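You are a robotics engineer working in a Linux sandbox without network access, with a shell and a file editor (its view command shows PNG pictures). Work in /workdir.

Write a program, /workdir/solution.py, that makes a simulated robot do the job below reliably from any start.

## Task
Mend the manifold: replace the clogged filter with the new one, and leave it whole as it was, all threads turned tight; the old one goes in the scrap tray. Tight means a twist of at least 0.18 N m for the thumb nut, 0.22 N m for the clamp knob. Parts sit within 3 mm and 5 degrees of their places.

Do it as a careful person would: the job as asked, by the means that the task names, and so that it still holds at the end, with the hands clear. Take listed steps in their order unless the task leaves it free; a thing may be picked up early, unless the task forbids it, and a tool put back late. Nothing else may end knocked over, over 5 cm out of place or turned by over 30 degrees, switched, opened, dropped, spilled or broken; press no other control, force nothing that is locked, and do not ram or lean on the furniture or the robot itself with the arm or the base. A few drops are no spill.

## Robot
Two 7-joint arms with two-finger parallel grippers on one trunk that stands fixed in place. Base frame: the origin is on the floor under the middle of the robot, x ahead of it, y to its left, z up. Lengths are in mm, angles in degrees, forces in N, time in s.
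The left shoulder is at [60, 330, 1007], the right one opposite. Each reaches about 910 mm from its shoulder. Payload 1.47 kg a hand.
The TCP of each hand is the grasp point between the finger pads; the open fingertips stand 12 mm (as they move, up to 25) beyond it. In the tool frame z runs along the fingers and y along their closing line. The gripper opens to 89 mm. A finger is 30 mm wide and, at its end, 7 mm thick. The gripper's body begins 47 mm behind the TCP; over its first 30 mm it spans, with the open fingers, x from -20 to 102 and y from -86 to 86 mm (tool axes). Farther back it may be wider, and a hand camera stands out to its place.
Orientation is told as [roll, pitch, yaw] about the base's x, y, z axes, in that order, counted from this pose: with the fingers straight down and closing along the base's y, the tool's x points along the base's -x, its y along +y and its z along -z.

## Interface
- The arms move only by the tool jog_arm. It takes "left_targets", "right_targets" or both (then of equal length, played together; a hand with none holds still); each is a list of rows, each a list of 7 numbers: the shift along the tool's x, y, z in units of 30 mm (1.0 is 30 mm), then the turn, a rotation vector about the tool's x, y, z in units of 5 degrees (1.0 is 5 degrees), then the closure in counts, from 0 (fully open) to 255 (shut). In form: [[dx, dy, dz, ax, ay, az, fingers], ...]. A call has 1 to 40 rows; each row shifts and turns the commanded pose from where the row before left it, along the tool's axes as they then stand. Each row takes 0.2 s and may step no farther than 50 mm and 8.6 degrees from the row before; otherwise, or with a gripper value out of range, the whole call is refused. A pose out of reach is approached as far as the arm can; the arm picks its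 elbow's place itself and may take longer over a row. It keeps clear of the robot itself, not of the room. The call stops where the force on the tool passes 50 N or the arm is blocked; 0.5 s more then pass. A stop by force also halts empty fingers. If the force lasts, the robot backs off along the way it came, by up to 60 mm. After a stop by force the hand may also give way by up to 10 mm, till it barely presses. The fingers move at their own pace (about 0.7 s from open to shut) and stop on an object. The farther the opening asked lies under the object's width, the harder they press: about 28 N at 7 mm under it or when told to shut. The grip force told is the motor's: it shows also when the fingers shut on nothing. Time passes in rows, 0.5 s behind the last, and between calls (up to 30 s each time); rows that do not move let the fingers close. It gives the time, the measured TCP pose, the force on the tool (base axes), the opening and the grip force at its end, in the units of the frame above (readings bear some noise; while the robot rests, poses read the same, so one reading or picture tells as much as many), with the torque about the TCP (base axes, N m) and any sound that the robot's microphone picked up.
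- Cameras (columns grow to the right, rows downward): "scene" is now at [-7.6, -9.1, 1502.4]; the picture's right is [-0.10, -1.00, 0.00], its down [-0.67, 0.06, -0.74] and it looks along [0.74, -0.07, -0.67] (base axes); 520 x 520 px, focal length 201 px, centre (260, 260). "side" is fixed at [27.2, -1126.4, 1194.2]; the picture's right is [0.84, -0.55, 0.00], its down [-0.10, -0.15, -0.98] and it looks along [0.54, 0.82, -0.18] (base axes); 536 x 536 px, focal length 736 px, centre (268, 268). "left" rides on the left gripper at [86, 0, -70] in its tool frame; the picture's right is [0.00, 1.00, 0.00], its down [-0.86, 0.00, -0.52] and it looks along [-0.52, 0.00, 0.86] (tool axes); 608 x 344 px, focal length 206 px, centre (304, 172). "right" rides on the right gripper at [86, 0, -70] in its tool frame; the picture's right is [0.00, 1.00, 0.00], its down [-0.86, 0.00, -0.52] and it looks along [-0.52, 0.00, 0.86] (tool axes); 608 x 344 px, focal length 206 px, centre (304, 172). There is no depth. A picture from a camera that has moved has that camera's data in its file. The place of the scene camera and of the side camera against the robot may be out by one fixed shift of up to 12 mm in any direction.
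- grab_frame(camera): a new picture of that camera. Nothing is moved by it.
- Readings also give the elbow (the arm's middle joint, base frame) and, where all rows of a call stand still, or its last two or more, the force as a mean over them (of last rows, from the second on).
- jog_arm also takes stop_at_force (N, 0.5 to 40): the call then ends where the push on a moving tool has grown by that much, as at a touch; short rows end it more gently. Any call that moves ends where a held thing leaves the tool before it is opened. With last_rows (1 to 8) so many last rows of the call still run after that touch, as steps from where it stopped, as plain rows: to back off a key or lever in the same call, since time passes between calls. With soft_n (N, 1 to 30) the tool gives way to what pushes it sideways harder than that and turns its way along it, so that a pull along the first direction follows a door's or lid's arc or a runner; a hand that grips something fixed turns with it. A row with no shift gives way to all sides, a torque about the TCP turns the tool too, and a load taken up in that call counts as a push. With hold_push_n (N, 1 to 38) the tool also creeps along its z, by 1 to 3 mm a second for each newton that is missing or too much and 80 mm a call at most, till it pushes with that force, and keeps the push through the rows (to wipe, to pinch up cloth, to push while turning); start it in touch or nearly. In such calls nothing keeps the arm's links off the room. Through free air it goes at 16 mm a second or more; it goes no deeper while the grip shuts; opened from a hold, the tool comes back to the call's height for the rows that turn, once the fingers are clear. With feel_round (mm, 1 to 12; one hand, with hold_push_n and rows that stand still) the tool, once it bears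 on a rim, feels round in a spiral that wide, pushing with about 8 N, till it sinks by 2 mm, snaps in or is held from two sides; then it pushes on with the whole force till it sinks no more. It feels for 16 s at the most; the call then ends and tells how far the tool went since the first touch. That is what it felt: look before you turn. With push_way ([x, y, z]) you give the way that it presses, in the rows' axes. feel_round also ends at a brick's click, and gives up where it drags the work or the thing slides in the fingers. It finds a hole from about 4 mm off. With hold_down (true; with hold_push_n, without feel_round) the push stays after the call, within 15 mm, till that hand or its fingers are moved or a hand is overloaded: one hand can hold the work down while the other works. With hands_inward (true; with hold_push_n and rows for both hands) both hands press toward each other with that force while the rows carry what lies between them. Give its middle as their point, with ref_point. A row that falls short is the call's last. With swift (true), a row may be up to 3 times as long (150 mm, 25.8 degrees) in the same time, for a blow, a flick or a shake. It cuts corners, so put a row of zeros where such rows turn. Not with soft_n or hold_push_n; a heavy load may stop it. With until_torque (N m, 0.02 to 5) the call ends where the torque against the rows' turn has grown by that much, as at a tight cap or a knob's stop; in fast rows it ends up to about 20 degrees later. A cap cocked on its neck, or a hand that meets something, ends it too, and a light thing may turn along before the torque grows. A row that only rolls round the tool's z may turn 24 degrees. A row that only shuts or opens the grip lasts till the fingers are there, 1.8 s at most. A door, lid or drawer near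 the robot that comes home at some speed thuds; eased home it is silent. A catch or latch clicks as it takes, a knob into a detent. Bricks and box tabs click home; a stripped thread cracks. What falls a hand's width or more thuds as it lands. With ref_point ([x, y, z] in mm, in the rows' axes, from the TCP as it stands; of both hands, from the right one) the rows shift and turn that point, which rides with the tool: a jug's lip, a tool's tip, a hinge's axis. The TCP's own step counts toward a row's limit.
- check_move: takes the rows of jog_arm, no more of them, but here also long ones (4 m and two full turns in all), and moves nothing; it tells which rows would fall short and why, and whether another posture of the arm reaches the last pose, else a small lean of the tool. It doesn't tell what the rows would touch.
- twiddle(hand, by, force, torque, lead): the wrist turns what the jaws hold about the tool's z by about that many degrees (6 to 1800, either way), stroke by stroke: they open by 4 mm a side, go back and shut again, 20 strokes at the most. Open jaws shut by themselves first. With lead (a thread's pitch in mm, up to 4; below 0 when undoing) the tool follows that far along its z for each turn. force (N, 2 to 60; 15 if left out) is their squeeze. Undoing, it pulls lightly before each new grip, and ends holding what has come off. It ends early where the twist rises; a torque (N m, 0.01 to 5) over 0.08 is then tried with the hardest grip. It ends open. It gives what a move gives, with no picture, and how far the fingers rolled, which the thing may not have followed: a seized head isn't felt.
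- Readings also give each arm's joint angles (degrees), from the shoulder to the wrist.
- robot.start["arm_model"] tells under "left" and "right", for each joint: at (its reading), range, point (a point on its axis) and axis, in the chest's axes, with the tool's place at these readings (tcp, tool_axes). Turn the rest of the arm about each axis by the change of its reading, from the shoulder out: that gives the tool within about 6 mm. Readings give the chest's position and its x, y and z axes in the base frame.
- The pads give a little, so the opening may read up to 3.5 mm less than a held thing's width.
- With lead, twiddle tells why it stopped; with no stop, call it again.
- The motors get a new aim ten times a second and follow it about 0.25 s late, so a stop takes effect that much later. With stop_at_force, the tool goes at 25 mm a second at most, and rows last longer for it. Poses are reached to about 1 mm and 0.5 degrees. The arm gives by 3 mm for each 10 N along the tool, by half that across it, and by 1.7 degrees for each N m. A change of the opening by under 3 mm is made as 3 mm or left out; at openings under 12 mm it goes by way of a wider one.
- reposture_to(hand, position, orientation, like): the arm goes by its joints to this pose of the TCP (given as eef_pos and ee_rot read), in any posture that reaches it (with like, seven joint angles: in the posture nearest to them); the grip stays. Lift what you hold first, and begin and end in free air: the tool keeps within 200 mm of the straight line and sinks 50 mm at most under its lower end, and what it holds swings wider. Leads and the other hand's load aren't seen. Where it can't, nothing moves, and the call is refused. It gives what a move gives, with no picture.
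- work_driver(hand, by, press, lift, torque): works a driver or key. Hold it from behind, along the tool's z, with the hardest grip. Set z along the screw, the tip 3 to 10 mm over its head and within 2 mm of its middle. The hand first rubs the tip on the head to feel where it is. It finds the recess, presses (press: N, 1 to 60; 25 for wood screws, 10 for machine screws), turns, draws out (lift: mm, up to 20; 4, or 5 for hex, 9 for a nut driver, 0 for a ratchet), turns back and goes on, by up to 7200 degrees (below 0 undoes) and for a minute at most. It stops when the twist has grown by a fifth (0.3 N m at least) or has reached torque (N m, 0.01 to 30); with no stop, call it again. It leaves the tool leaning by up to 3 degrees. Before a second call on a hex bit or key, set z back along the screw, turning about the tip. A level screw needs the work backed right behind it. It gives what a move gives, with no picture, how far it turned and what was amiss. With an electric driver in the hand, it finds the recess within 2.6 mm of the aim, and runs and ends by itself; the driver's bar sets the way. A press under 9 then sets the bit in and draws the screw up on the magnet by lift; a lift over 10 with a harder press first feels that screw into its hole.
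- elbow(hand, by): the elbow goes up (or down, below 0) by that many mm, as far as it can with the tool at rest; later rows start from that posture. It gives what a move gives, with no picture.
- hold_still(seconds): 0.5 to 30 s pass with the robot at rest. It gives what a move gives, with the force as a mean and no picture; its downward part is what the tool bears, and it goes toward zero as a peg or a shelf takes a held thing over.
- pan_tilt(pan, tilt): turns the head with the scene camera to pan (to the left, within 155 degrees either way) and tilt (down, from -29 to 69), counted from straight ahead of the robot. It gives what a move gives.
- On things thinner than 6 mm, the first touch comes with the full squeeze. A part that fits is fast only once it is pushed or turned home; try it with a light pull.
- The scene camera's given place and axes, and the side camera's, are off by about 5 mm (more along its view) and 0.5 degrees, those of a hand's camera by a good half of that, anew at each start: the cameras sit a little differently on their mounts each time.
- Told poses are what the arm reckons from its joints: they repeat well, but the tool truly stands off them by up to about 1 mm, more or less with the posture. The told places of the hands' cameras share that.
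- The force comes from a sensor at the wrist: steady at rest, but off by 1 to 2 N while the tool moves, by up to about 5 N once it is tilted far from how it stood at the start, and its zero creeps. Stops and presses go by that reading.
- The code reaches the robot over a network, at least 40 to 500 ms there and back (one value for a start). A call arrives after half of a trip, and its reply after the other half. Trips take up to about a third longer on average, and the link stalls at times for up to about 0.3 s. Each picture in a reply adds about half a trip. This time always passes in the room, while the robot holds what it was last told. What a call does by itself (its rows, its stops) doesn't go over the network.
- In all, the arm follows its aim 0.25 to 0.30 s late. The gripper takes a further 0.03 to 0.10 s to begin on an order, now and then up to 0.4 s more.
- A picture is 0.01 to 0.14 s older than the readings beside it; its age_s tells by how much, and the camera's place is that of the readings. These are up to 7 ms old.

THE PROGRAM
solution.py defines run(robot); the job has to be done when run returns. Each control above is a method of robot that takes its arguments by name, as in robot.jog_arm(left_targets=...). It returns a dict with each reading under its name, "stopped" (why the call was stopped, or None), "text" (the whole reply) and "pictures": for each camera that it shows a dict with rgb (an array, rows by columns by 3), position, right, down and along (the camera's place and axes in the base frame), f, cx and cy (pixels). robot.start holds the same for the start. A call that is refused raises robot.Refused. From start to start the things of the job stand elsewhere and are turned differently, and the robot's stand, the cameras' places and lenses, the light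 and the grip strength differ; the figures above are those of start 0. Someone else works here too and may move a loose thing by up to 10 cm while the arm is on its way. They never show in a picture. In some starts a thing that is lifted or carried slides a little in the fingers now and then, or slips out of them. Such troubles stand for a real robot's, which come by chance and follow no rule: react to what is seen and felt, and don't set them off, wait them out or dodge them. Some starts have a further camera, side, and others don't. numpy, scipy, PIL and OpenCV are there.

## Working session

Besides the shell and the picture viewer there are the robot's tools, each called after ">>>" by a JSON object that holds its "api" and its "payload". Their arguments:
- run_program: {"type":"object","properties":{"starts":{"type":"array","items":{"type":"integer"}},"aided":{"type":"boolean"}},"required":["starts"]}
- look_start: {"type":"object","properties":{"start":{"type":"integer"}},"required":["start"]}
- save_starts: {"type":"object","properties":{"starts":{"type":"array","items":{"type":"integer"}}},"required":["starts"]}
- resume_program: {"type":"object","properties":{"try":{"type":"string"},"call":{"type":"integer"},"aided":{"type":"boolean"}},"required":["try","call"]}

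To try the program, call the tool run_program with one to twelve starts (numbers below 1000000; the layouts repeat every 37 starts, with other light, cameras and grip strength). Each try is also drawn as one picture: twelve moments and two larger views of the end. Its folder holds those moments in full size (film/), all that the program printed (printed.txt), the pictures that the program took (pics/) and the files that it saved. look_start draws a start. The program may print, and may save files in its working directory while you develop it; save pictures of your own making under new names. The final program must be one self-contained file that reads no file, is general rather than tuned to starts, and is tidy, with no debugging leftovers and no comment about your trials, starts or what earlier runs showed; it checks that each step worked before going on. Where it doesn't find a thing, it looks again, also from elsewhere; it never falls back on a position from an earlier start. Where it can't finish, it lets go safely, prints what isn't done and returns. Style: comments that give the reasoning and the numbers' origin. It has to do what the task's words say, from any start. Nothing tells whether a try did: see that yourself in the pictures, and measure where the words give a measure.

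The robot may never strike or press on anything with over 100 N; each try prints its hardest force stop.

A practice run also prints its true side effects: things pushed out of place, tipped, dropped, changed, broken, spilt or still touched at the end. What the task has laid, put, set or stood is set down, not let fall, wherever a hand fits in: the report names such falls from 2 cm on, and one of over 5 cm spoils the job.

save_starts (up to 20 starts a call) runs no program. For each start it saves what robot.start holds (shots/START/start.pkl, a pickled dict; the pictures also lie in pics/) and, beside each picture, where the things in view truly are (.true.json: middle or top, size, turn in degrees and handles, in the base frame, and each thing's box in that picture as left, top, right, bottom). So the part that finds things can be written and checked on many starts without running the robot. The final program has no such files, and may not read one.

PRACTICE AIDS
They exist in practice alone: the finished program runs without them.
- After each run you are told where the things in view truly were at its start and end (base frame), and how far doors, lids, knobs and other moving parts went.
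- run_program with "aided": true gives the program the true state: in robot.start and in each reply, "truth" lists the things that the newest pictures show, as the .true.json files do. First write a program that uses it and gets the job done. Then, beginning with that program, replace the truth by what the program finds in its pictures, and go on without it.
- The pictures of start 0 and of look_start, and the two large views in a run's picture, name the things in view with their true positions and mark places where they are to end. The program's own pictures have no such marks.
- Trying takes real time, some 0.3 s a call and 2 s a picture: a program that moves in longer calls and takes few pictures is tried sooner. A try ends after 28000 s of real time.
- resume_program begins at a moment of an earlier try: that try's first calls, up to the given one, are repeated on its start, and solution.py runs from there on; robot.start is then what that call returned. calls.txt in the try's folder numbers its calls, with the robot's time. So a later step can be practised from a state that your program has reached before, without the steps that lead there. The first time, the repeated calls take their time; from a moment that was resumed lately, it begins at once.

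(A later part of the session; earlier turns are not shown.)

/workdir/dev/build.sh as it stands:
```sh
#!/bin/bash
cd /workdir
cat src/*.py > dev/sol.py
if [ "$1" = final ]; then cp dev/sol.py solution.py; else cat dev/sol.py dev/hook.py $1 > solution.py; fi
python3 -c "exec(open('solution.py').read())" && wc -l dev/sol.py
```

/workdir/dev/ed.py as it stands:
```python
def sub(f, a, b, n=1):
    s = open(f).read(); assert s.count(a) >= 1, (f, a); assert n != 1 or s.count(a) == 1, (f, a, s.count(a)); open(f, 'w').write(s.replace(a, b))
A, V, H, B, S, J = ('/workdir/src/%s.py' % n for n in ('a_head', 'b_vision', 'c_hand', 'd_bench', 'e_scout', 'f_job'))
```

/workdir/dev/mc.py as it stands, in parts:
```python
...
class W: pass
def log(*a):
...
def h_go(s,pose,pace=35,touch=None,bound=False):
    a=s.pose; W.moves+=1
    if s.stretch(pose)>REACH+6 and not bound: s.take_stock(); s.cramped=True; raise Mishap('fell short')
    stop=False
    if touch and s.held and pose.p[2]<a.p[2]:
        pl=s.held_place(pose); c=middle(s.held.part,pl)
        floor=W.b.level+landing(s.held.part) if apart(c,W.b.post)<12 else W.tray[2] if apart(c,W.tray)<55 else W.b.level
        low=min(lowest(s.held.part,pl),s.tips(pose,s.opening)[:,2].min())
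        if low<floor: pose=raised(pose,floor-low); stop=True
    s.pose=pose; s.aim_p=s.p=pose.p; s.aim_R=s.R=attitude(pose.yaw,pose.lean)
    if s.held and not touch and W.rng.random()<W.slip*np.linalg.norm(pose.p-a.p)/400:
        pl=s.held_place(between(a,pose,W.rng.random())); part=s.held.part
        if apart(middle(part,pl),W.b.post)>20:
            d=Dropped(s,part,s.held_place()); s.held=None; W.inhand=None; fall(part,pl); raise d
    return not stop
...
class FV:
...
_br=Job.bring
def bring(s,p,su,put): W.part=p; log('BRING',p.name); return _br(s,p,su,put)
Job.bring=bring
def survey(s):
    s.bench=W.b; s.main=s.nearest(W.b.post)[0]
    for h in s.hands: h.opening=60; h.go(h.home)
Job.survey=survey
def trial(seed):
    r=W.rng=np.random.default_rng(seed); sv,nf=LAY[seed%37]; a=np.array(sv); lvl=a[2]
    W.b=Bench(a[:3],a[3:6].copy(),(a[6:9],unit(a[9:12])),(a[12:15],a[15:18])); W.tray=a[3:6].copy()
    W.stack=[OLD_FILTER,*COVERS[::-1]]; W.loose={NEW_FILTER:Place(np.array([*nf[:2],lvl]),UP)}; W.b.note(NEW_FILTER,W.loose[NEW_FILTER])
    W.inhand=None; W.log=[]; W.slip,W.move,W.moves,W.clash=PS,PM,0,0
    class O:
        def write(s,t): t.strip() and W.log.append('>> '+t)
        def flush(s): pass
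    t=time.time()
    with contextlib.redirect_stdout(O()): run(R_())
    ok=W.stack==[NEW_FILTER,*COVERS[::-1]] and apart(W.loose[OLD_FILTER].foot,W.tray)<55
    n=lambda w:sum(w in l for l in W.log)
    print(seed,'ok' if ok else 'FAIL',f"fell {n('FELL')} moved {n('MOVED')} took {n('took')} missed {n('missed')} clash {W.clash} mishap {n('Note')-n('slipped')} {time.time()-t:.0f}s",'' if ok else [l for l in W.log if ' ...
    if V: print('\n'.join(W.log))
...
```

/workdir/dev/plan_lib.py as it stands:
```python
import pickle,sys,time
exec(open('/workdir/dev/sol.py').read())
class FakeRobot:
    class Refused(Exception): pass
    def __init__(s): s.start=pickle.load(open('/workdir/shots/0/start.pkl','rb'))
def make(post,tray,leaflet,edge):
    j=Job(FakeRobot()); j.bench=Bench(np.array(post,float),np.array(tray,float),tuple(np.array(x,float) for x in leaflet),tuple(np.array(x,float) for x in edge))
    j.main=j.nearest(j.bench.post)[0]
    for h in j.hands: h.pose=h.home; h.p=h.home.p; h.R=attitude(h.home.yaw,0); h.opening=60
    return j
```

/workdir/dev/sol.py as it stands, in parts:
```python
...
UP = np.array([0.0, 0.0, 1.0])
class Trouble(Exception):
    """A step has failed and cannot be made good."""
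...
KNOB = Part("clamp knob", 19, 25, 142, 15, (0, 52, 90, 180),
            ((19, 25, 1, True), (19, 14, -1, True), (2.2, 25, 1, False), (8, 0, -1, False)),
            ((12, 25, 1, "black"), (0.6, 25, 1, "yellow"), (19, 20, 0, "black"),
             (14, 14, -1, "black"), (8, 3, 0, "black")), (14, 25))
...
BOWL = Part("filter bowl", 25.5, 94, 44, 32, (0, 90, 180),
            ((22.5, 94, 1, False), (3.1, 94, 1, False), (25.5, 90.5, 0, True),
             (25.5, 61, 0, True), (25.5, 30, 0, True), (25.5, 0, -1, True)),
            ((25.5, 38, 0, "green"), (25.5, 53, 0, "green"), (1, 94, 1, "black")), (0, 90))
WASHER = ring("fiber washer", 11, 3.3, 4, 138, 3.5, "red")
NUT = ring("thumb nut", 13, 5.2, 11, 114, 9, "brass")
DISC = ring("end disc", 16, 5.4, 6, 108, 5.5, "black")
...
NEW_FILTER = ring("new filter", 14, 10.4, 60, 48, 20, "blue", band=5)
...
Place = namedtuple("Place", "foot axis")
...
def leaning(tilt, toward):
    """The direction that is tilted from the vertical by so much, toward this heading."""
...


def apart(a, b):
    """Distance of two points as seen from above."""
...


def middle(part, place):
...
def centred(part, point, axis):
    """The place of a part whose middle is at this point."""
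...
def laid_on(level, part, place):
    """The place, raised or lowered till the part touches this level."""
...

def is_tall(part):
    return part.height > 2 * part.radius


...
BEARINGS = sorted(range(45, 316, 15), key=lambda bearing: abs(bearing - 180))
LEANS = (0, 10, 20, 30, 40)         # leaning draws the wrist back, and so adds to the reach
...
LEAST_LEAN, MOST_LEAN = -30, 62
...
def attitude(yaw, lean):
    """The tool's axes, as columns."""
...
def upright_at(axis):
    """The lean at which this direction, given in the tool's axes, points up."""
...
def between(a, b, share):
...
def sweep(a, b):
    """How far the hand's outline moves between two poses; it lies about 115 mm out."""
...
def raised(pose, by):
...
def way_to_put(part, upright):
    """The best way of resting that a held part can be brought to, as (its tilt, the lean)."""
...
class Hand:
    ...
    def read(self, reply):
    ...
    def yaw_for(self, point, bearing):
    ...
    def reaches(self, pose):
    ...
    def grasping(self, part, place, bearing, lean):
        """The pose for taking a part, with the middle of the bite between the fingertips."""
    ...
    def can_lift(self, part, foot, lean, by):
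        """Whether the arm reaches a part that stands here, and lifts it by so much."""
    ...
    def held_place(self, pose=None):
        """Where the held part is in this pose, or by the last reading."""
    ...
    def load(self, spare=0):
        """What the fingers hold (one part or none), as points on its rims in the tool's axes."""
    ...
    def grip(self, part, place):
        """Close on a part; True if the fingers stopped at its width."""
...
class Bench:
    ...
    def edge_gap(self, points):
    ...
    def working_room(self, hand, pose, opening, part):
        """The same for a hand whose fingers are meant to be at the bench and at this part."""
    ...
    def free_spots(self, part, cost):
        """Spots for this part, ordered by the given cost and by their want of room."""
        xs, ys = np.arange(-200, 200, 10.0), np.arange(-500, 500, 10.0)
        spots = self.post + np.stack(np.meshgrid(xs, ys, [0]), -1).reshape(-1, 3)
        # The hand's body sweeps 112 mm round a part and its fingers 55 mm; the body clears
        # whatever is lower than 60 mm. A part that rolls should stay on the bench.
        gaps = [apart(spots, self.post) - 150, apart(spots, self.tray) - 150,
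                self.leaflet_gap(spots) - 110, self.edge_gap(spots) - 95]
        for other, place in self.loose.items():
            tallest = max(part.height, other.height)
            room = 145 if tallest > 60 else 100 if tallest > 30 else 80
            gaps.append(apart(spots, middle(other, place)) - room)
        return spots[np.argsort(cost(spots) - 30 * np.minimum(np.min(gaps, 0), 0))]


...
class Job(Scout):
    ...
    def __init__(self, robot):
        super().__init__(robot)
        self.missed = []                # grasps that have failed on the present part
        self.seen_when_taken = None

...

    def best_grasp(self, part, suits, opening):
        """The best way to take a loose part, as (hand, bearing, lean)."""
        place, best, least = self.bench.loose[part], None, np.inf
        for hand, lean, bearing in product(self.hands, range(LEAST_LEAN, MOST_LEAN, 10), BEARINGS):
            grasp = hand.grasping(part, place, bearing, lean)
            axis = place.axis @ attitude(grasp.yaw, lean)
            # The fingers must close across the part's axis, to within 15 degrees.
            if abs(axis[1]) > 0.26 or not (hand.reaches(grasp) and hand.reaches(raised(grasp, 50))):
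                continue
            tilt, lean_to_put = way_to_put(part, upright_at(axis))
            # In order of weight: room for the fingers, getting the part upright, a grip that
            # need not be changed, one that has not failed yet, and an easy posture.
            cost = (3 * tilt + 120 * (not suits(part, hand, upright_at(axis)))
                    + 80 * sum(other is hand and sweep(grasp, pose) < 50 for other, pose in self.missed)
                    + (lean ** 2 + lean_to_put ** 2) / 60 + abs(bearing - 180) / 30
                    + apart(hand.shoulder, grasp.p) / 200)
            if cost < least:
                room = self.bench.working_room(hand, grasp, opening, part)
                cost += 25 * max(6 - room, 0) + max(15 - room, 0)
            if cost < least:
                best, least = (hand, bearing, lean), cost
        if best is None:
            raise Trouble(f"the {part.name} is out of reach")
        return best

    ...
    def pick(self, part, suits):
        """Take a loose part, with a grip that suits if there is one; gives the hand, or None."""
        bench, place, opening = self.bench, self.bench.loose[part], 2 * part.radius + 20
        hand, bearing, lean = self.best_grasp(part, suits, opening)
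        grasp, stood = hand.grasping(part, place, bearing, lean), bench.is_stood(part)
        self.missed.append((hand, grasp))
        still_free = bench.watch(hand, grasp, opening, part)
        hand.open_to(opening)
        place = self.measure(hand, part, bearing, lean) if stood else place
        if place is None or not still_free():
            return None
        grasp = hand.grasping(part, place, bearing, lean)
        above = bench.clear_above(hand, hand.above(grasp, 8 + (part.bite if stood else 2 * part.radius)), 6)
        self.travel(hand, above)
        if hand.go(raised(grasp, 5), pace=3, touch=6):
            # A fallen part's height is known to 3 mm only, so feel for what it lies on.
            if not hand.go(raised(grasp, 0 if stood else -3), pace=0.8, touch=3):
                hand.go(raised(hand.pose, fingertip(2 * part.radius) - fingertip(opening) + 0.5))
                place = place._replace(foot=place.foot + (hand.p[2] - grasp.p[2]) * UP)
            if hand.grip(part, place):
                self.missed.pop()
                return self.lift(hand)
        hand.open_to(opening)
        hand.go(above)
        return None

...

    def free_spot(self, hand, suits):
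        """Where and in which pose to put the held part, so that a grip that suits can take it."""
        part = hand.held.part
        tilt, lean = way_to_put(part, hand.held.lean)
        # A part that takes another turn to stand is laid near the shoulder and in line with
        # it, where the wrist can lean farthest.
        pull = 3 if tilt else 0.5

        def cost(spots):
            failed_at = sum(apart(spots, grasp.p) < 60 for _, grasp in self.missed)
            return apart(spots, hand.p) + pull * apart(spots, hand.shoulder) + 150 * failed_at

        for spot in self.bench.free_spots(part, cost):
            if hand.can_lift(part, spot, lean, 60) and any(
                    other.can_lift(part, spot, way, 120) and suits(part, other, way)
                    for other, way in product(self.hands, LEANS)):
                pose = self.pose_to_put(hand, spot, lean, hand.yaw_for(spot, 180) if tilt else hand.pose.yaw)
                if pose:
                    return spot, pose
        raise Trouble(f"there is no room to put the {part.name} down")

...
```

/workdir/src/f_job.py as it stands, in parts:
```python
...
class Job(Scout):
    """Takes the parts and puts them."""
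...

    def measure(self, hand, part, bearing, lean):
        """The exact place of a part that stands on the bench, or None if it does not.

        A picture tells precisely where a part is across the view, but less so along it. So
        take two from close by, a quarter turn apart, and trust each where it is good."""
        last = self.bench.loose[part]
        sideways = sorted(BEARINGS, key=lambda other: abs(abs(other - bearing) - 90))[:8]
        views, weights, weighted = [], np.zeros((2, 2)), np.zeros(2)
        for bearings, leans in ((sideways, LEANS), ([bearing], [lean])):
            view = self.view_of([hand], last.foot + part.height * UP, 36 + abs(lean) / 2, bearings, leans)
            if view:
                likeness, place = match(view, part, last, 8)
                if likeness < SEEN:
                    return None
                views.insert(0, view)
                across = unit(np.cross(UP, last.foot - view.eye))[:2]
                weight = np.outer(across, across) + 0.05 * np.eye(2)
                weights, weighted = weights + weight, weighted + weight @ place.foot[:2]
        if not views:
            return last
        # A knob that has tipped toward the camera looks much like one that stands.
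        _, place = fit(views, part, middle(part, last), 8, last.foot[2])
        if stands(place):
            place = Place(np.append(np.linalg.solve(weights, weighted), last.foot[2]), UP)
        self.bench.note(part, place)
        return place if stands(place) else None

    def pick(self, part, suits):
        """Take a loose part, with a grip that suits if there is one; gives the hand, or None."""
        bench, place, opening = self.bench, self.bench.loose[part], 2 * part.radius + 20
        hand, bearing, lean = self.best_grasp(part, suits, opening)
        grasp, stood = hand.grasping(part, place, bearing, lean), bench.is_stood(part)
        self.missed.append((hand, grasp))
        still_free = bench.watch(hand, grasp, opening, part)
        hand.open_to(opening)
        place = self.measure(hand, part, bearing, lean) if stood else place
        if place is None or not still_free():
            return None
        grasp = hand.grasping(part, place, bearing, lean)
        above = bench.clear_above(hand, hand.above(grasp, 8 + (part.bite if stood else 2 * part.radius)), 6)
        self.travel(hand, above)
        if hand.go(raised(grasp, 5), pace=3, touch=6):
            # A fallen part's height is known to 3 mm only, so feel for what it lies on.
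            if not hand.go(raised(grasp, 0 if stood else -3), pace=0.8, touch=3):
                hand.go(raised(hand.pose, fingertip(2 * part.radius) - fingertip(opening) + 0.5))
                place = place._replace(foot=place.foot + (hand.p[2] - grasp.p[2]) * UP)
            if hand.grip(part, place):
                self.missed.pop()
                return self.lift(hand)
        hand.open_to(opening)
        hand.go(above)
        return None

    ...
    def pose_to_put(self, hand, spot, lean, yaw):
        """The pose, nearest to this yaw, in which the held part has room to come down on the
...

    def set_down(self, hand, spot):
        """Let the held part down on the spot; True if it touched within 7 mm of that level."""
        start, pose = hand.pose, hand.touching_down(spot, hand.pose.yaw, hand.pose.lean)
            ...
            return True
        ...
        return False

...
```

```bash
cd /workdir && python3 - <<'E'
exec(open('/workdir/dev/ed.py').read())
sub(J, '''    def best_grasp(self, part, suits, opening):
        """The best way to take a loose part, as (hand, bearing, lean)."""
        place, best, least = self.bench.loose[part], None, np.inf
''', '''    def best_grasp(self, part, place, suits):
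        """The best way to take a loose part from this place, as (hand, bearing, lean)."""
        best, least = None, np.inf
''')
sub(J, "room = self.bench.working_room(hand, grasp, opening, part)\n                cost +=", "room = self.bench.working_room(hand, grasp, 2 * part.radius + 20, part)\n                cost +=")
sub(J, "self.best_grasp(part, suits, opening)", "self.best_grasp(part, place, suits)")
sub(J, '''            if hand.grip(part, place):
                self.missed.pop()
''', '''            if hand.grip(part, place):
                if not stood or suits(part, hand, lean):
                    self.missed.pop()
''')
sub(J, "# grasps that have failed on the present part", "# grasps of the present part that failed or did not suit")
sub(J, '''    def free_spot(self, hand, suits):
''', '''    def can_retake(self, part, spot, suits):
        """Whether a part that stands here is in reach of a grip that suits, with room for it."""
        if not any(hand.can_lift(part, spot, lean, 120) and suits(part, hand, lean)
                   for hand, lean in product(self.hands, LEANS)):
            return False
        hand, _, lean = self.best_grasp(part, Place(spot, UP), suits)
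        return suits(part, hand, lean)

    def free_spot(self, hand, suits):
''')
sub(J, '''            if hand.can_lift(part, spot, lean, 60) and any(
                    other.can_lift(part, spot, way, 120) and suits(part, other, way)
                    for other, way in product(self.hands, LEANS)):
''', '''            if hand.can_lift(part, spot, lean, 60) and self.can_retake(part, spot, suits):
''')
E
dev/build.sh; timeout 300 python3 dev/mc.py 10 1 -v | cut -c1-150 | sed -n '1p;17,40p'
(python3 dev/mc.py 0 74 > /tmp/mc_a.txt 2>&1 & python3 dev/mc.py 74 74 > /tmp/mc_b.txt 2>&1 & sleep 520; cat /tmp/mc_a.txt /tmp/mc_b.txt | grep -c ok; grep -hv " ok " /tmp/mc_a.txt /tmp/mc_b.txt)
```

```text
1610 dev/sol.py
10 ok fell 1 moved 0 took 16 missed 0 clash 0 mishap 0 8s 
BRING clogged filter
took right clogged filter [689.8, -50.1, 817.9] lean 10 upright at 10.0
put right clogged filter [769.8, -150.1, 769.9] lean 10
took left clogged filter [770.2, -149.2, 769.9] lean 40 upright at 40.0
put left clogged filter [736.3, 288.5, 773.9] lean 40
BRING new filter
took right new filter [776.9, -375.6, 769.9] lean 10 upright at 10.0
put right new filter [689.8, -50.1, 817.9] lean 10
BRING end disc
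took right end disc [727.8, -282.9, 742.9] lean 0 upright at 0.0
put right end disc [689.8, -50.1, 850.9] lean 0
BRING thumb nut
took right thumb nut [637.0, -280.7, 745.4] lean 0 upright at 0.0
put right thumb nut [689.8, -50.1, 865.4] lean 0
BRING filter bowl
took right filter bowl [639.6, 100.5, 786.9] lean 10 upright at 10.0
put right filter bowl [689.8, -50.1, 830.9] lean 10
BRING fiber washer
took right fiber washer [718.6, -200.6, 741.9] lean 0 upright at 0.0
put right fiber washer [689.8, -50.1, 879.9] lean 0
BRING clamp knob
took right clamp knob [639.4, -199.9, 752.4] lean 0 upright at 0.0
FELL clamp knob [646.6, -275.3, 752.4] [-0.0, -0.0, -1.0]
>> Note: the clamp knob slipped from the fingers.
139
```

```bash
cd /workdir && python3 - <<'E'
exec(open('/workdir/dev/ed.py').read())
sub(J, '''    def best_grasp(self, part, place, suits):
        """The best way to take a loose part from this place, as (hand, bearing, lean)."""
        best, least = None, np.inf
''','''    def best_grasp(self, part, suits, opening):
        """The best way to take a loose part, as (hand, bearing, lean)."""
        place, best, least = self.bench.loose[part], None, np.inf
''')
sub(J, "room = self.bench.working_room(hand, grasp, 2 * part.radius + 20, part)\n                cost +=", "room = self.bench.working_room(hand, grasp, opening, part)\n                cost +=")
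sub(J, "self.best_grasp(part, place, suits)", "self.best_grasp(part, suits, opening)")
sub(J, '''        """Whether a part that stands here is in reach of a grip that suits, with room for it."""
        if not any(hand.can_lift(part, spot, lean, 120) and suits(part, hand, lean)
                   for hand, lean in product(self.hands, LEANS)):
            return False
        hand, _, lean = self.best_grasp(part, Place(spot, UP), suits)
        return suits(part, hand, lean)
''', '''        """Whether a grip that suits reaches a part that stands here, with 10 mm of room."""
        grasps = ((hand, hand.grasping(part, Place(spot, UP), bearing, lean))
                  for hand, lean in product(self.hands, LEANS)
                  if hand.can_lift(part, spot, lean, 120) and suits(part, hand, lean) for bearing in BEARINGS)
        return any(hand.reaches(raised(grasp, 120))
                   and self.bench.working_room(hand, grasp, 2 * part.radius + 20, part) > 10
                   for hand, grasp in grasps)
''')
E
cat /tmp/mc_a.txt /tmp/mc_b.txt | awk '{print $2, "took", $8, "missed", $10, "clash", $12, "mishap", $14}' | awk '{c[$1]++; if($3>22||$5>0||$7>0||$9>0) print} END{for(k in c) print k,c[k]}'
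dev/build.sh; timeout 300 python3 dev/mc.py 10 1 -v | cut -c1-150 | sed -n '1p;17,22p'
(python3 dev/mc.py 200 400 .25 .3 > /tmp/mc_a.txt 2>&1 & python3 dev/mc.py 600 400 .25 .3 > /tmp/mc_b.txt 2>&1 & sleep 540; cat /tmp/mc_a.txt /tmp/mc_b.txt | grep -c ok; grep -hv " ok " /tmp/mc_a.txt /tmp/mc_b.txt)
```

```text
ok took 13 missed 1 clash 0 mishap 0
ok took 14 missed 1 clash 0 mishap 0
ok took 19 missed 1 clash 0 mishap 0
ok took 13 missed 1 clash 0 mishap 0
ok took 16 missed 0 clash 0 mishap 4
ok took 14 missed 1 clash 0 mishap 0
ok took 15 missed 1 clash 0 mishap 0
ok took 18 missed 1 clash 0 mishap 0
ok took 16 missed 1 clash 0 mishap 0
ok took 13 missed 1 clash 0 mishap 0
ok took 13 missed 1 clash 0 mishap 0
ok 144
FAIL 1
1611 dev/sol.py
10 ok fell 1 moved 0 took 16 missed 0 clash 0 mishap 0 8s 
BRING clogged filter
took right clogged filter [689.8, -50.1, 817.9] lean 10 upright at 10.0
put right clogged filter [599.8, -130.1, 769.9] lean 10
took left clogged filter [600.1, -129.7, 769.9] lean 0 upright at 0.0
put left clogged filter [736.3, 288.5, 773.9] lean 0
BRING new filter
117grep: /tmp/mc_a.txt: binary file matches
```

```bash
cd /workdir && ps aux | grep mc.py | head -5; cat /tmp/mc_a.txt /tmp/mc_b.txt | tr -d '\000' | grep -av " ok "; for s in 70 71 72 73 143 144 145 146 147; do python3 dev/mc.py $s 1; done
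```

```text
agent    13854  0.0  0.0   4320  2676 ?        S    09:28   0:00 grep mc.py
70 ok fell 0 moved 0 took 12 missed 0 clash 0 mishap 0 9s 
71 ok fell 2 moved 2 took 16 missed 0 clash 0 mishap 0 14s 
72 ok fell 2 moved 0 took 14 missed 0 clash 0 mishap 0 12s 
73 ok fell 0 moved 2 took 13 missed 1 clash 0 mishap 0 14s 
143 ok fell 2 moved 1 took 16 missed 0 clash 0 mishap 0 14s 
144 ok fell 1 moved 0 took 13 missed 0 clash 0 mishap 0 11s 
145 FAIL fell 2 moved 0 took 8 missed 0 clash 0 mishap 0 7s ['>> Stopped: could not find the clogged filter.']
146 ok fell 1 moved 3 took 13 missed 0 clash 0 mishap 0 12s 
147 ok fell 1 moved 0 took 13 missed 0 clash 0 mishap 0 12s 
```

```bash
cd /workdir && python3 dev/mc.py 145 1 -v | cut -c1-160 | tail -16; python3 - <<'E'
import pickle; print(pickle.load(open('/workdir/dev/layouts.pkl','rb'))[145%37])
E
```

```text
took right thumb nut [639.8, -50.6, 859.9] lean 0 upright at 0.0
put right thumb nut [589.8, -270.6, 745.9] lean 0
BRING end disc
took right end disc [639.8, -50.6, 851.4] lean 0 upright at 0.0
FELL end disc [725.6, -206.5, 743.4] [0.0, 0.0, 1.0]
>> Note: the end disc slipped from the fingers.
took right end disc [725.6, -206.5, 743.4] lean 0 upright at 0.0
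put right end disc [679.8, -280.6, 743.4] lean 0
BRING clogged filter
took right clogged filter [639.8, -50.6, 818.4] lean 0 upright at 0.0
put right clogged filter [569.8, -360.6, 770.4] lean 0
took left clogged filter [571.6, -359.5, 770.4] lean 40 upright at 40.0
FELL clogged filter [528.8, -387.2, 770.4] [-0.0, -0.0, -1.0]
>> Note: the clogged filter slipped from the fingers.
>> Stopped: could not find the clogged filter.
>> Not done: put the clogged filter in the scrap tray; fit the new filter; fit the end disc; fit the thumb nut; fit the filter bowl; fit the fiber washer; fit t
([639.85, -50.6, 740.42, 819.85, 251.85, 744.42, 818.73, -134.0, 0.0, 1.0, -0.03, 0.0, 481.24, 202.0, 0.0, 1.0, -0.0, 0.0], [526.83, -66.98, 740.0])
```

```bash
cd /workdir && sed -i 's/^def survey(s):/_ex=Scout.examine\ndef examine(s,p,c):\n    r=_ex(s,p,c); log("examine",c,r[0]); return r\nScout.examine=examine\n_vo=Scout.view_of\ndef view_of(s,hands,point,*a,**k):\n    r=_vo(s,hands,point,*a,**k)\n    if r is None: log("no view of",point,a[:1],k.get("aside"))\n    return r\nScout.view_of=view_of\ndef survey(s):/' dev/mc.py && python3 dev/mc.py 145 1 -v | cut -c1-160 | tail -16; cat /tmp/mc_a.txt /tmp/mc_b.txt | tr -d '\000' | grep -av " ok "
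```

```text
>> Note: the end disc slipped from the fingers.
examine [660.5, -209.3, 743.4] 0.0
examine [725.6, -206.5, 743.4] 0.85
took right end disc [725.6, -206.5, 743.4] lean 0 upright at 0.0
put right end disc [679.8, -280.6, 743.4] lean 0
BRING clogged filter
took right clogged filter [639.8, -50.6, 818.4] lean 0 upright at 0.0
put right clogged filter [569.8, -360.6, 770.4] lean 0
no view of [571.6, -359.5, 800.4] (56.0,) None
took left clogged filter [571.6, -359.5, 770.4] lean 40 upright at 40.0
FELL clogged filter [528.8, -387.2, 770.4] [-0.0, -0.0, -1.0]
>> Note: the clogged filter slipped from the fingers.
examine [819.8, 251.8, 774.4] 0.0
no view of [1079.8, 251.8, 740.4] (200,) None
>> Stopped: could not find the clogged filter.
>> Not done: put the clogged filter in the scrap tray; fit the new filter; fit the end disc; fit the thumb nut; fit the filter bowl; fit the fiber washer; fit t
259 FAIL fell 5 moved 2 took 25 missed 0 clash 0 mishap 1 14s ['>> Stopped: could not handle the filter bowl.']
668 FAIL fell 1 moved 1 took 13 missed 1 clash 0 mishap 0 3s ['>> Stopped: could not handle the filter bowl.']
```

```bash
cd /workdir && python3 dev/mc.py 259 1 .25 .3 -v | cut -c1-160 | tail -42; python3 dev/mc.py 668 1 .25 .3 -v | cut -c1-160 | tail -42 | head -20
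```

```text
no view of [640.4, 301.9, 834.3] (56.0,) None
took right filter bowl [640.4, 301.9, 787.3] lean 40 upright at 40.0
FELL filter bowl [634.9, 301.4, 787.3] [0.0, 0.0, 1.0]
>> Note: the filter bowl slipped from the fingers.
examine [669.2, 59.2, 787.3] 0.0
examine [634.9, 301.4, 787.3] 0.85
no view of [634.9, 301.4, 834.3] (56.0,) None
took right filter bowl [634.9, 301.4, 787.3] lean 40 upright at 40.0
FELL filter bowl [640.5, 81.3, 787.3] [-0.0, -0.0, -1.0]
>> Note: the filter bowl slipped from the fingers.
examine [667.0, 58.9, 787.3] 0.85
took left filter bowl [640.5, 81.3, 787.3] lean -20 upright at 160.0
put left filter bowl [630.0, 80.6, 771.6] lean 62
examine [630.0, 80.6, 771.6] 0.85
took left filter bowl [631.4, 77.9, 765.8] lean 20 upright at 110.0
put left filter bowl [630.0, 80.6, 765.8] lean 20
examine [630.0, 80.6, 765.8] 0.85
took left filter bowl [630.5, 80.8, 765.8] lean 0 upright at 90.0
put left filter bowl [630.0, 80.6, 765.8] lean 0
examine [630.0, 80.6, 765.8] 0.85
took left filter bowl [630.3, 80.5, 765.8] lean 0 upright at 90.0
put left filter bowl [630.0, 80.6, 765.8] lean 0
examine [630.0, 80.6, 765.8] 0.85
took left filter bowl [627.6, 80.3, 765.8] lean 0 upright at 90.0
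put left filter bowl [630.0, 80.6, 765.8] lean 0
examine [630.0, 80.6, 765.8] 0.85
took left filter bowl [631.1, 81.3, 765.8] lean 0 upright at 90.0
put left filter bowl [630.0, 80.6, 765.8] lean 0
examine [630.0, 80.6, 765.8] 0.85
took left filter bowl [632.6, 79.7, 765.8] lean 0 upright at 90.0
put left filter bowl [630.0, 80.6, 765.8] lean 0
examine [630.0, 80.6, 765.8] 0.85
took left filter bowl [627.6, 77.8, 765.8] lean 0 upright at 90.0
put left filter bowl [630.0, 80.6, 765.8] lean 0
examine [630.0, 80.6, 765.8] 0.85
took left filter bowl [628.0, 81.5, 765.8] lean 0 upright at 90.0
put left filter bowl [630.0, 80.6, 765.8] lean 0
examine [630.0, 80.6, 765.8] 0.85
took left filter bowl [632.7, 79.9, 765.8] lean 0 upright at 90.0
put left filter bowl [630.0, 80.6, 765.8] lean 0
>> Stopped: could not handle the filter bowl.
>> Not done: fit the filter bowl; fit the fiber washer; fit the clamp knob.
put right fiber washer [699.6, -409.8, 742.1] lean 0
BRING filter bowl
took right filter bowl [689.6, -149.8, 831.1] lean 0 upright at 0.0
FELL filter bowl [706.4, -264.0, 787.1] [-0.0, -0.0, -1.0]
>> Note: the filter bowl slipped from the fingers.
examine [665.3, -307.9, 787.1] 0.0
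examine [706.4, -264.0, 787.1] 0.85
took right filter bowl [706.4, -264.0, 787.1] lean -20 upright at 160.0
put right filter bowl [629.6, -539.8, 771.4] lean 62
examine [629.6, -539.8, 771.4] 0.85
took right filter bowl [628.2, -537.4, 765.6] lean 0 upright at 90.0
put right filter bowl [629.6, -539.8, 765.6] lean 0
examine [629.6, -539.8, 765.6] 0.85
MOVED filter bowl [641.9, -547.6, 765.6]
missed filter bowl
examine [629.5, -537.6, 765.6] 0.0
examine [686.0, -563.8, 765.6] 0.85
took right filter bowl [686.0, -563.8, 765.6] lean 0 upright at 90.0
put right filter bowl [629.6, -609.8, 765.6] lean 0
examine [629.6, -609.8, 765.6] 0.85
```

```bash
cd /workdir && cat /tmp/mc_a.txt /tmp/mc_b.txt | tr -d '\000' | grep -ac " ok "; cat /tmp/mc_a.txt /tmp/mc_b.txt | tr -d '\000' | grep -av " ok "; pkill -f mc.py; cat > dev/t_plan2.py <<'E'
exec(open('/workdir/dev/plan_lib.py').read())
j=make([689.82,150.10,739.92],[736.31,488.54,743.92],([979.52,-17,0],[.99,.11,0]),([537.58,61,0],[1,0,0])); b=j.bench; h=j.hands[1]
for part in (KNOB,BOWL,WASHER,NUT,DISC,NEW_FILTER):
    for tilt in part.rests[1:]:
        out=[]
        for toward in (0,180):
            place=laid_on(b.level,part,centred(part,np.array([560,-330,0.]),leaning(tilt,toward))); b.loose={}
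            for lean in range(LEAST_LEAN,MOST_LEAN,10):
                g=h.grasping(part,place,180,lean); up=upright_at(place.axis@attitude(g.yaw,lean)); t,l=way_to_put(part,up)
                if t<tilt: out.append(f"{lean}>{l:.0f}(t{t},r{b.working_room(h,g,2*part.radius+20,part):.0f})")
            out.append('|')
        print(part.name,tilt,' '.join(out))
E
python3 dev/t_plan2.py
```

```text
151
259 FAIL fell 5 moved 2 took 25 missed 0 clash 0 mishap 1 14s ['>> Stopped: could not handle the filter bowl.']
668 FAIL fell 1 moved 1 took 13 missed 1 clash 0 mishap 0 3s ['>> Stopped: could not handle the filter bowl.']
clamp knob 52 -30>22(t0,r21) -20>32(t0,r42) -10>42(t0,r62) 0>52(t0,r81) 10>62(t0,r76) | 20>-30(t0,r70) 30>-22(t0,r62) 40>-12(t0,r53) 50>-2(t0,r43) 60>8(t0,r28) |
clamp knob 90 -30>60(t0,r23) -20>62(t0,r44) -10>28(t52,r64) 0>38(t52,r83) 10>48(t52,r78) 20>58(t52,r72) 30>62(t52,r64) | 0>-30(t52,r83) 10>-28(t52,r78) 20>-18(t52,r72) 30>-8(t52,r64) 40>2(t52,r55) 50>12(t52,r45) 60>-30(t0,r30) |
clamp knob 180 -30>60(t90,r19) -20>62(t90,r38) 60>-30(t90,r28) | -30>60(t90,r19) -20>62(t90,r38) 60>-30(t90,r28) |
filter bowl 90 -30>60(t0,r21) -20>62(t0,r41) | 60>-30(t0,r31) |
filter bowl 180 -30>60(t90,r73) -20>62(t90,r93) 60>-30(t90,r84) | -30>60(t90,r73) -20>62(t90,r93) 60>-30(t90,r84) |
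fiber washer 90 -30>35(t0,r19) -20>35(t0,r38) -10>35(t0,r58) | 20>-20(t0,r66) 30>-20(t0,r60) 40>-20(t0,r52) 50>-20(t0,r43) 60>-20(t0,r29) |
fiber washer 180 -30>60(t90,r19) -20>62(t90,r38) | -30>60(t90,r19) -20>62(t90,r38) |
thumb nut 90 -30>35(t0,r19) -20>35(t0,r40) -10>35(t0,r60) | 20>-20(t0,r68) 30>-20(t0,r60) 40>-20(t0,r52) 50>-20(t0,r43) 60>-20(t0,r29) |
thumb nut 180 -30>60(t90,r19) -20>62(t90,r38) | -30>60(t90,r19) -20>62(t90,r38) |
end disc 90 -30>35(t0,r22) -20>35(t0,r43) -10>35(t0,r63) | 20>-20(t0,r71) 30>-20(t0,r63) 40>-20(t0,r53) 50>-20(t0,r43) 60>-20(t0,r28) |
end disc 180 -30>60(t90,r19) -20>62(t90,r38) | -30>60(t90,r19) -20>62(t90,r38) |
new filter 90 -30>60(t0,r19) -20>62(t0,r38) | 60>-30(t0,r29) |
new filter 180 -30>60(t90,r52) -20>62(t90,r73) 60>-30(t90,r60) | -30>60(t90,r52) -20>62(t90,r73) 60>-30(t90,r60) |
```

```bash
cd /workdir && cat > /tmp/top.py <<'E'
import pickle,numpy as np,cv2
ims=[]
for s in (2,5,14,21,34,17):
    p=pickle.load(open(f'/workdir/shots/{s}/start.pkl','rb'))['pictures']['scene']
    X,Y=np.meshgrid(np.arange(1300,300,-4.),np.arange(1000,-1000,-4.),indexing='ij')
    d=np.stack([X,Y,np.full_like(X,740)],-1)-np.array(p['position']); z=d@np.array(p['along'])
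    im=cv2.remap(np.asarray(p['rgb'],np.uint8),(p['cx']+p['f']*(d@np.array(p['right']))/z).astype('f4'),(p['cy']+p['f']*(d@np.array(p['down']))/z).astype('f4'),cv2.INTER_LINEAR).copy()
    for y in (-700,-600,-500,0,500,600,700): cv2.line(im,(int((1000-y)/4),225),(int((1000-y)/4),249),(255,255,0),1); cv2.putText(im,str(y//100),(int((1000-y)/4)-8,222),0,.35,(255,255,0))
    cv2.putText(im,str(s),(5,15),0,.5,(255,255,255)); ims.append(im)
cv2.imwrite('/workdir/dev/m.png',np.vstack([np.hstack(ims[i:i+2]) for i in (0,2,4)])[...,::-1])
E
python3 /tmp/top.py
```

```text
(no output)
```

View /workdir/dev/m.png

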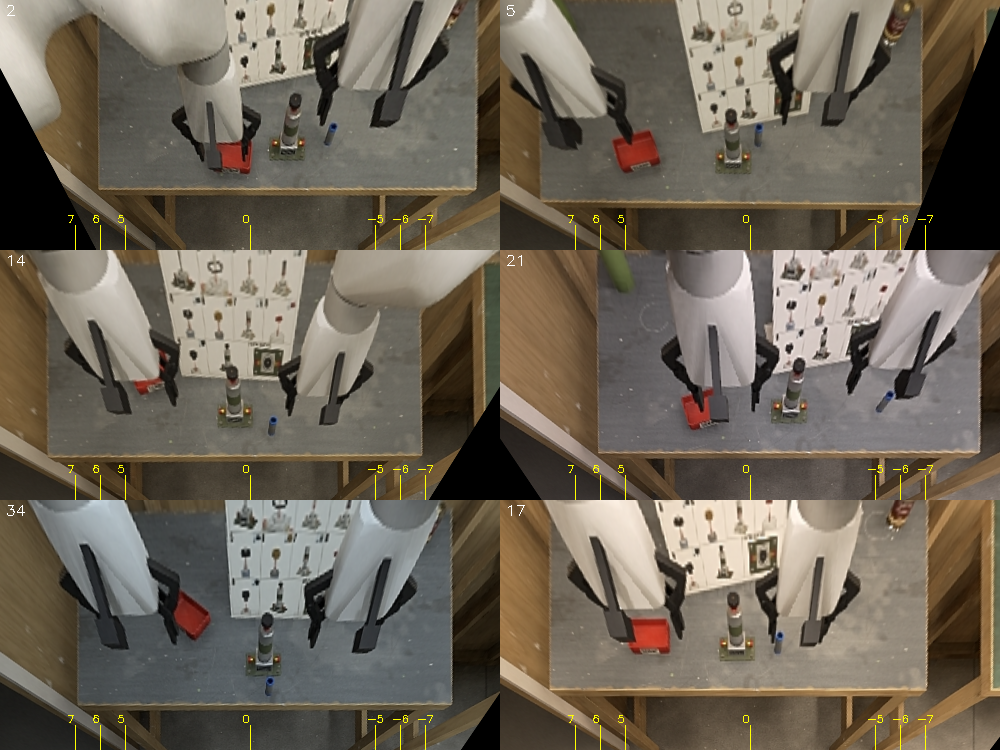

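```bash
cd /workdir && python3 - <<'E'
exec(open('/workdir/dev/ed.py').read())
s=open('/workdir/src/f_job.py').read()
a=s.index("    def best_grasp("); b=s.index("    def measure(")
s=s[:a]+'''    def ways_to_take(self, part, place):
        """The grips that reach a part at this place, as (hand, bearing, grasp, the lean at
        which the part would then be upright)."""
        for hand, lean, bearing in product(self.hands, range(LEAST_LEAN, MOST_LEAN, 10), BEARINGS):
            grasp = hand.grasping(part, place, bearing, lean)
            axis = place.axis @ attitude(grasp.yaw, lean)
            # The fingers must close across the part's axis, to within 15 degrees.
            if abs(axis[1]) < 0.26 and hand.reaches(grasp) and hand.reaches(raised(grasp, 50)):
                yield hand, bearing, grasp, upright_at(axis)

    def best_grasp(self, part, suits):
        """The best way to take a loose part, as (hand, bearing, lean)."""
        best, least = None, np.inf
        for hand, bearing, grasp, upright in self.ways_to_take(part, self.bench.loose[part]):
            tilt, lean_to_put = way_to_put(part, upright)
            # In order of weight: room for the fingers, getting the part upright, a grip that
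            # need not be changed, one that has not failed yet, and an easy posture.
            cost = (3 * tilt + 120 * (not suits(part, hand, upright))
                    + 80 * sum(other is hand and sweep(grasp, pose) < 50 for other, pose in self.missed)
                    + (grasp.lean ** 2 + lean_to_put ** 2) / 60 + abs(bearing - 180) / 30
                    + apart(hand.shoulder, grasp.p) / 200)
            if cost < least:
                room = self.bench.working_room(hand, grasp, gape(part), part)
                cost += 25 * max(6 - room, 0) + max(15 - room, 0)
            if cost < least:
                best, least = (hand, bearing, grasp.lean), cost
        if best is None:
            raise Trouble(f"the {part.name} is out of reach")
        return best

'''+s[b:]
a=s.index("    def can_retake("); b=s.index("    def set_down(")
s=s[:a]+'''    def can_retake(self, part, spot, suits):
        """Whether a grip that suits reaches a part that stands here, with 10 mm of room."""
        grasps = ((hand, hand.grasping(part, Place(spot, UP), bearing, lean))
                  for hand, lean in product(self.hands, LEANS)
                  if hand.can_lift(part, spot, lean, 120) and suits(part, hand, lean) for bearing in BEARINGS)
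        return any(hand.reaches(raised(grasp, 120))
                   and self.bench.working_room(hand, grasp, gape(part), part) > 10 for hand, grasp in grasps)

    def can_right(self, part, spot, tilt, toward):
        """Whether a grip with 10 mm of room brings a part that is laid so nearer to upright."""
        place = laid_on(spot[2], part, centred(part, spot, leaning(tilt, toward)))
        return any(way_to_put(part, upright)[0] < tilt
                   and self.bench.working_room(hand, grasp, gape(part), part) > 10
                   for hand, _, grasp, upright in self.ways_to_take(part, place))

    def free_spot(self, hand, suits):
        """Where and in which pose to put the held part, so that it can be taken on from there."""
        part = hand.held.part
        tilt, lean = way_to_put(part, hand.held.lean)
        # A part that takes another turn to stand is laid near the shoulder and, if that will
        # do, in line with it: there the wrist can lean farthest.
        pull = 3 if tilt else 0.5

        def cost(spots):
            failed_at = sum(apart(spots, grasp.p) < 60 for _, grasp in self.missed)
            return apart(spots, hand.p) + pull * apart(spots, hand.shoulder) + 150 * failed_at

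        for spot in self.bench.free_spots(part, cost):
            if hand.can_lift(part, spot, max(lean, 0), 60) and (tilt or self.can_retake(part, spot, suits)):
                yaws = hand.yaw_for(spot, np.array([180, 120, 240, 60, 300])) if tilt else [hand.pose.yaw]
                for pose in filter(None, (self.pose_to_put(hand, spot, lean, yaw) for yaw in yaws)):
                    x, y, _ = hand.held_place(pose).axis
                    if not tilt or self.can_right(part, spot, tilt, np.degrees(np.arctan2(y, x))):
                        return spot, pose
        raise Trouble(f"there is no room to put the {part.name} down")

'''+s[b:]
open('/workdir/src/f_job.py','w').write(s)
sub(J, '''        bench, place, opening = self.bench, self.bench.loose[part], 2 * part.radius + 20
        hand, bearing, lean = self.best_grasp(part, suits, opening)''','''        bench, place, opening = self.bench, self.bench.loose[part], gape(part)
        hand, bearing, lean = self.best_grasp(part, suits)''')
sub(A, '''def is_tall(part):''', '''def gape(part):
    """The opening with which to come down round a loose part, with 10 mm to spare a side."""
    return 2 * part.radius + 20


def is_tall(part):''')
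sub(B, '''        spots = self.post + np.stack(np.meshgrid(xs, ys, [0]), -1).reshape(-1, 3)
''','''        spots = self.post + np.stack(np.meshgrid(xs, ys, [0]), -1).reshape(-1, 3)
        spots = spots[self.edge_gap(spots) > 50]        # half the bowl's length
''')
s=open('/workdir/dev/mc.py').read()
s=s.replace('''        pl=s.held_place(between(a,pose,W.rng.random())); part=s.held.part
        if apart(middle(part,pl),W.b.post)>20:
''','''        u=W.rng.random(); pl=s.held_place(between(a,pose,u)); part=s.held.part
        if apart(middle(part,pl),W.b.post)>20:
            pose=between(a,pose,min(1,u+40/np.linalg.norm(pose.p-a.p))); s.pose=pose; s.aim_p=s.p=pose.p; s.aim_R=s.R=attitude(pose.yaw,pose.lean)
''')
s=s.replace('''def bring(s,p,su,put): W.part=p; log('BRING',p.name); return _br(s,p,su,put)''','''def bring(s,p,su,put): W.part=p; log('BRING',p.name); return _br(s,p,su,put)
_fs=Job.free_spot
def free_spot(s,h,su):
    t=time.process_time(); r=_fs(s,h,su); W.slow=max(W.slow,time.process_time()-t); W.room=min(W.room,s.bench.working_room(h,r[1],h.opening+20,None)); return r
Job.free_spot=free_spot''')
s=s.replace("W.inhand=None; W.log=[];","W.inhand=None; W.log=[]; W.slow=0; W.room=99;").replace('''{time.time()-t:.0f}s"''','''{time.time()-t:.0f}s slow {W.slow:.1f} room {W.room:.0f}"''')
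open('/workdir/dev/mc.py','w').write(s)
E
dev/build.sh; python3 dev/mc.py 668 1 .25 .3 -v | cut -c1-160 | head -30;  python3 dev/mc.py 259 1 .25 .3
(python3 dev/mc.py 1000 500 .3 .3 > /tmp/mc_a.txt 2>&1 & python3 dev/mc.py 1500 500 .3 .3 > /tmp/mc_b.txt 2>&1 & sleep 500; cat /tmp/mc_a.txt /tmp/mc_b.txt | grep -c ok; grep -hv " ok " /tmp/mc_a.txt /tmp/mc_b.txt)
```

```text
1630 dev/sol.py
668 ok fell 5 moved 1 took 18 missed 0 clash 0 mishap 0 8s slow 0.1 room 20 
BRING clamp knob
took right clamp knob [689.6, -149.8, 894.6] lean 0 upright at 0.0
put right clamp knob [629.6, -359.8, 752.6] lean 0
BRING fiber washer
took right fiber washer [689.6, -149.8, 880.1] lean 0 upright at 0.0
put right fiber washer [699.6, -409.8, 742.1] lean 0
BRING filter bowl
took right filter bowl [689.6, -149.8, 831.1] lean 0 upright at 0.0
FELL filter bowl [706.4, -264.0, 787.1] [-0.0, -0.0, -1.0]
>> Note: the filter bowl slipped from the fingers.
examine [665.3, -307.9, 787.1] 0.0
examine [706.4, -264.0, 787.1] 0.85
took right filter bowl [706.4, -264.0, 787.1] lean -20 upright at 160.0
put right filter bowl [629.6, -539.8, 771.4] lean 62
examine [629.6, -539.8, 771.4] 0.85
took right filter bowl [628.2, -537.4, 765.6] lean -20 upright at 70.0
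put right filter bowl [629.6, -539.8, 790.2] lean 62
BRING thumb nut
took right thumb nut [689.6, -149.8, 859.6] lean 0 upright at 0.0
FELL thumb nut [760.5, -233.8, 745.6] [-0.0, -0.0, -1.0]
>> Note: the thumb nut slipped from the fingers.
examine [620.9, -277.5, 745.6] 0.0
examine [760.5, -233.8, 745.6] 0.85
took right thumb nut [760.5, -233.8, 745.6] lean 0 upright at 0.0
put right thumb nut [619.6, -279.8, 745.6] lean 0
BRING end disc
took right end disc [689.6, -149.8, 851.1] lean 0 upright at 0.0
put right end disc [749.6, -469.8, 743.1] lean 0
BRING clogged filter
259 ok fell 5 moved 2 took 20 missed 0 clash 0 mishap 1 10s slow 0.6 room 18 
104
1009 FAIL fell 4 moved 2 took 17 missed 1 clash 0 mishap 3 20s slow 1.0 room 17 ['>> Stopped: could not find the clamp knob.']
1511 FAIL fell 4 moved 1 took 10 missed 0 clash 0 mishap 2 10s slow 0.0 room 20 ['>> Stopped: could not find the clogged filter.']
1550 FAIL fell 1 moved 2 took 1 missed 1 clash 0 mishap 0 1s slow 0.0 room 21 ['>> Stopped: the clamp knob is out of reach.']
```

```bash
cd /workdir && for s in 1009 1511 1550; do python3 dev/mc.py $s 1 .3 .3 -v | cut -c1-130 | tail -14 | head -13; python3 -c "
import pickle; print([round(x,2) for x in pickle.load(open('/workdir/dev/layouts.pkl','rb'))[$s%37][0]])"; echo; done
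```

```text
examine [748.5, -188.5, 752.4] 0.0
examine [789.3, -221.0, 758.9] 0.85
>> Note: there is no free way for the right hand.
examine [789.3, -221.0, 758.9] 0.85
took right clamp knob [789.3, -221.0, 758.9] lean 60 upright at -30.0
put right clamp knob [719.8, -210.1, 752.4] lean -30
>> Note: there is no free way for the right hand.
no view of [718.3, -208.9, 752.4] (150,) None
>> Note: there is no free way for the right hand.
no view of [718.3, -208.9, 752.4] (57.5,) -35
examine [718.3, -208.9, 752.4] 0
no view of [978.3, -208.9, 739.9] (200,) None
>> Stopped: could not find the clamp knob.
[689.82, -50.1, 739.92, 736.31, 288.54, 743.92, 979.52, -17.0, 0.0, 0.99, 0.11, 0.0, 537.58, 61.0, 0.0, 1.0, -0.0, 0.0]

FELL clogged filter [611.6, 150.7, 754.0] [-1.0, 0.0, 0.0]
>> Note: the clogged filter slipped from the fingers.
examine [620.4, 193.8, 770.0] 0.0
examine [611.6, 150.7, 754.0] 0.85
took left clogged filter [611.6, 150.7, 754.0] lean 60 upright at -30.0
put left clogged filter [730.0, 160.0, 770.0] lean -30
>> Note: there is no free way for the left hand.
no view of [730.3, 161.0, 770.0] (150,) None
>> Note: there is no free way for the left hand.
no view of [730.3, 161.0, 770.0] (75.0,) -35
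examine [730.3, 161.0, 770.0] 0
no view of [990.3, 161.0, 740.0] (200,) None
>> Stopped: could not find the clogged filter.
[639.97, -50.05, 740.05, 616.53, 267.21, 744.05, 888.06, 22.0, 0.0, 0.99, 0.14, 0.0, 487.15, 202.0, 0.0, 1.0, -0.0, 0.0]

1550 FAIL fell 1 moved 2 took 1 missed 1 clash 0 mishap 0 1s slow 0.0 room 21 ['>> Stopped: the clamp knob is out of reach.']
BRING clamp knob
took right clamp knob [639.9, -99.2, 894.5] lean 0 upright at 0.0
FELL clamp knob [689.6, -213.3, 759.0] [0.5, -0.8, 0.0]
>> Note: the clamp knob slipped from the fingers.
MOVED clamp knob [754.4, -133.6, 759.0]
examine [633.2, -200.1, 752.5] 0.0
examine [761.3, -144.0, 759.0] 0.85
MOVED clamp knob [834.7, -151.1, 759.0]
missed clamp knob
examine [761.3, -144.0, 759.0] 0.0
examine [841.5, -161.5, 759.0] 0.85
>> Stopped: the clamp knob is out of reach.
[639.91, -99.15, 740.03, 683.55, 159.73, 744.03, 920.69, 16.0, 0.0, 0.99, -0.1, 0.0, 485.56, 64.0, 0.0, 1.0, -0.01, 0.0]
```

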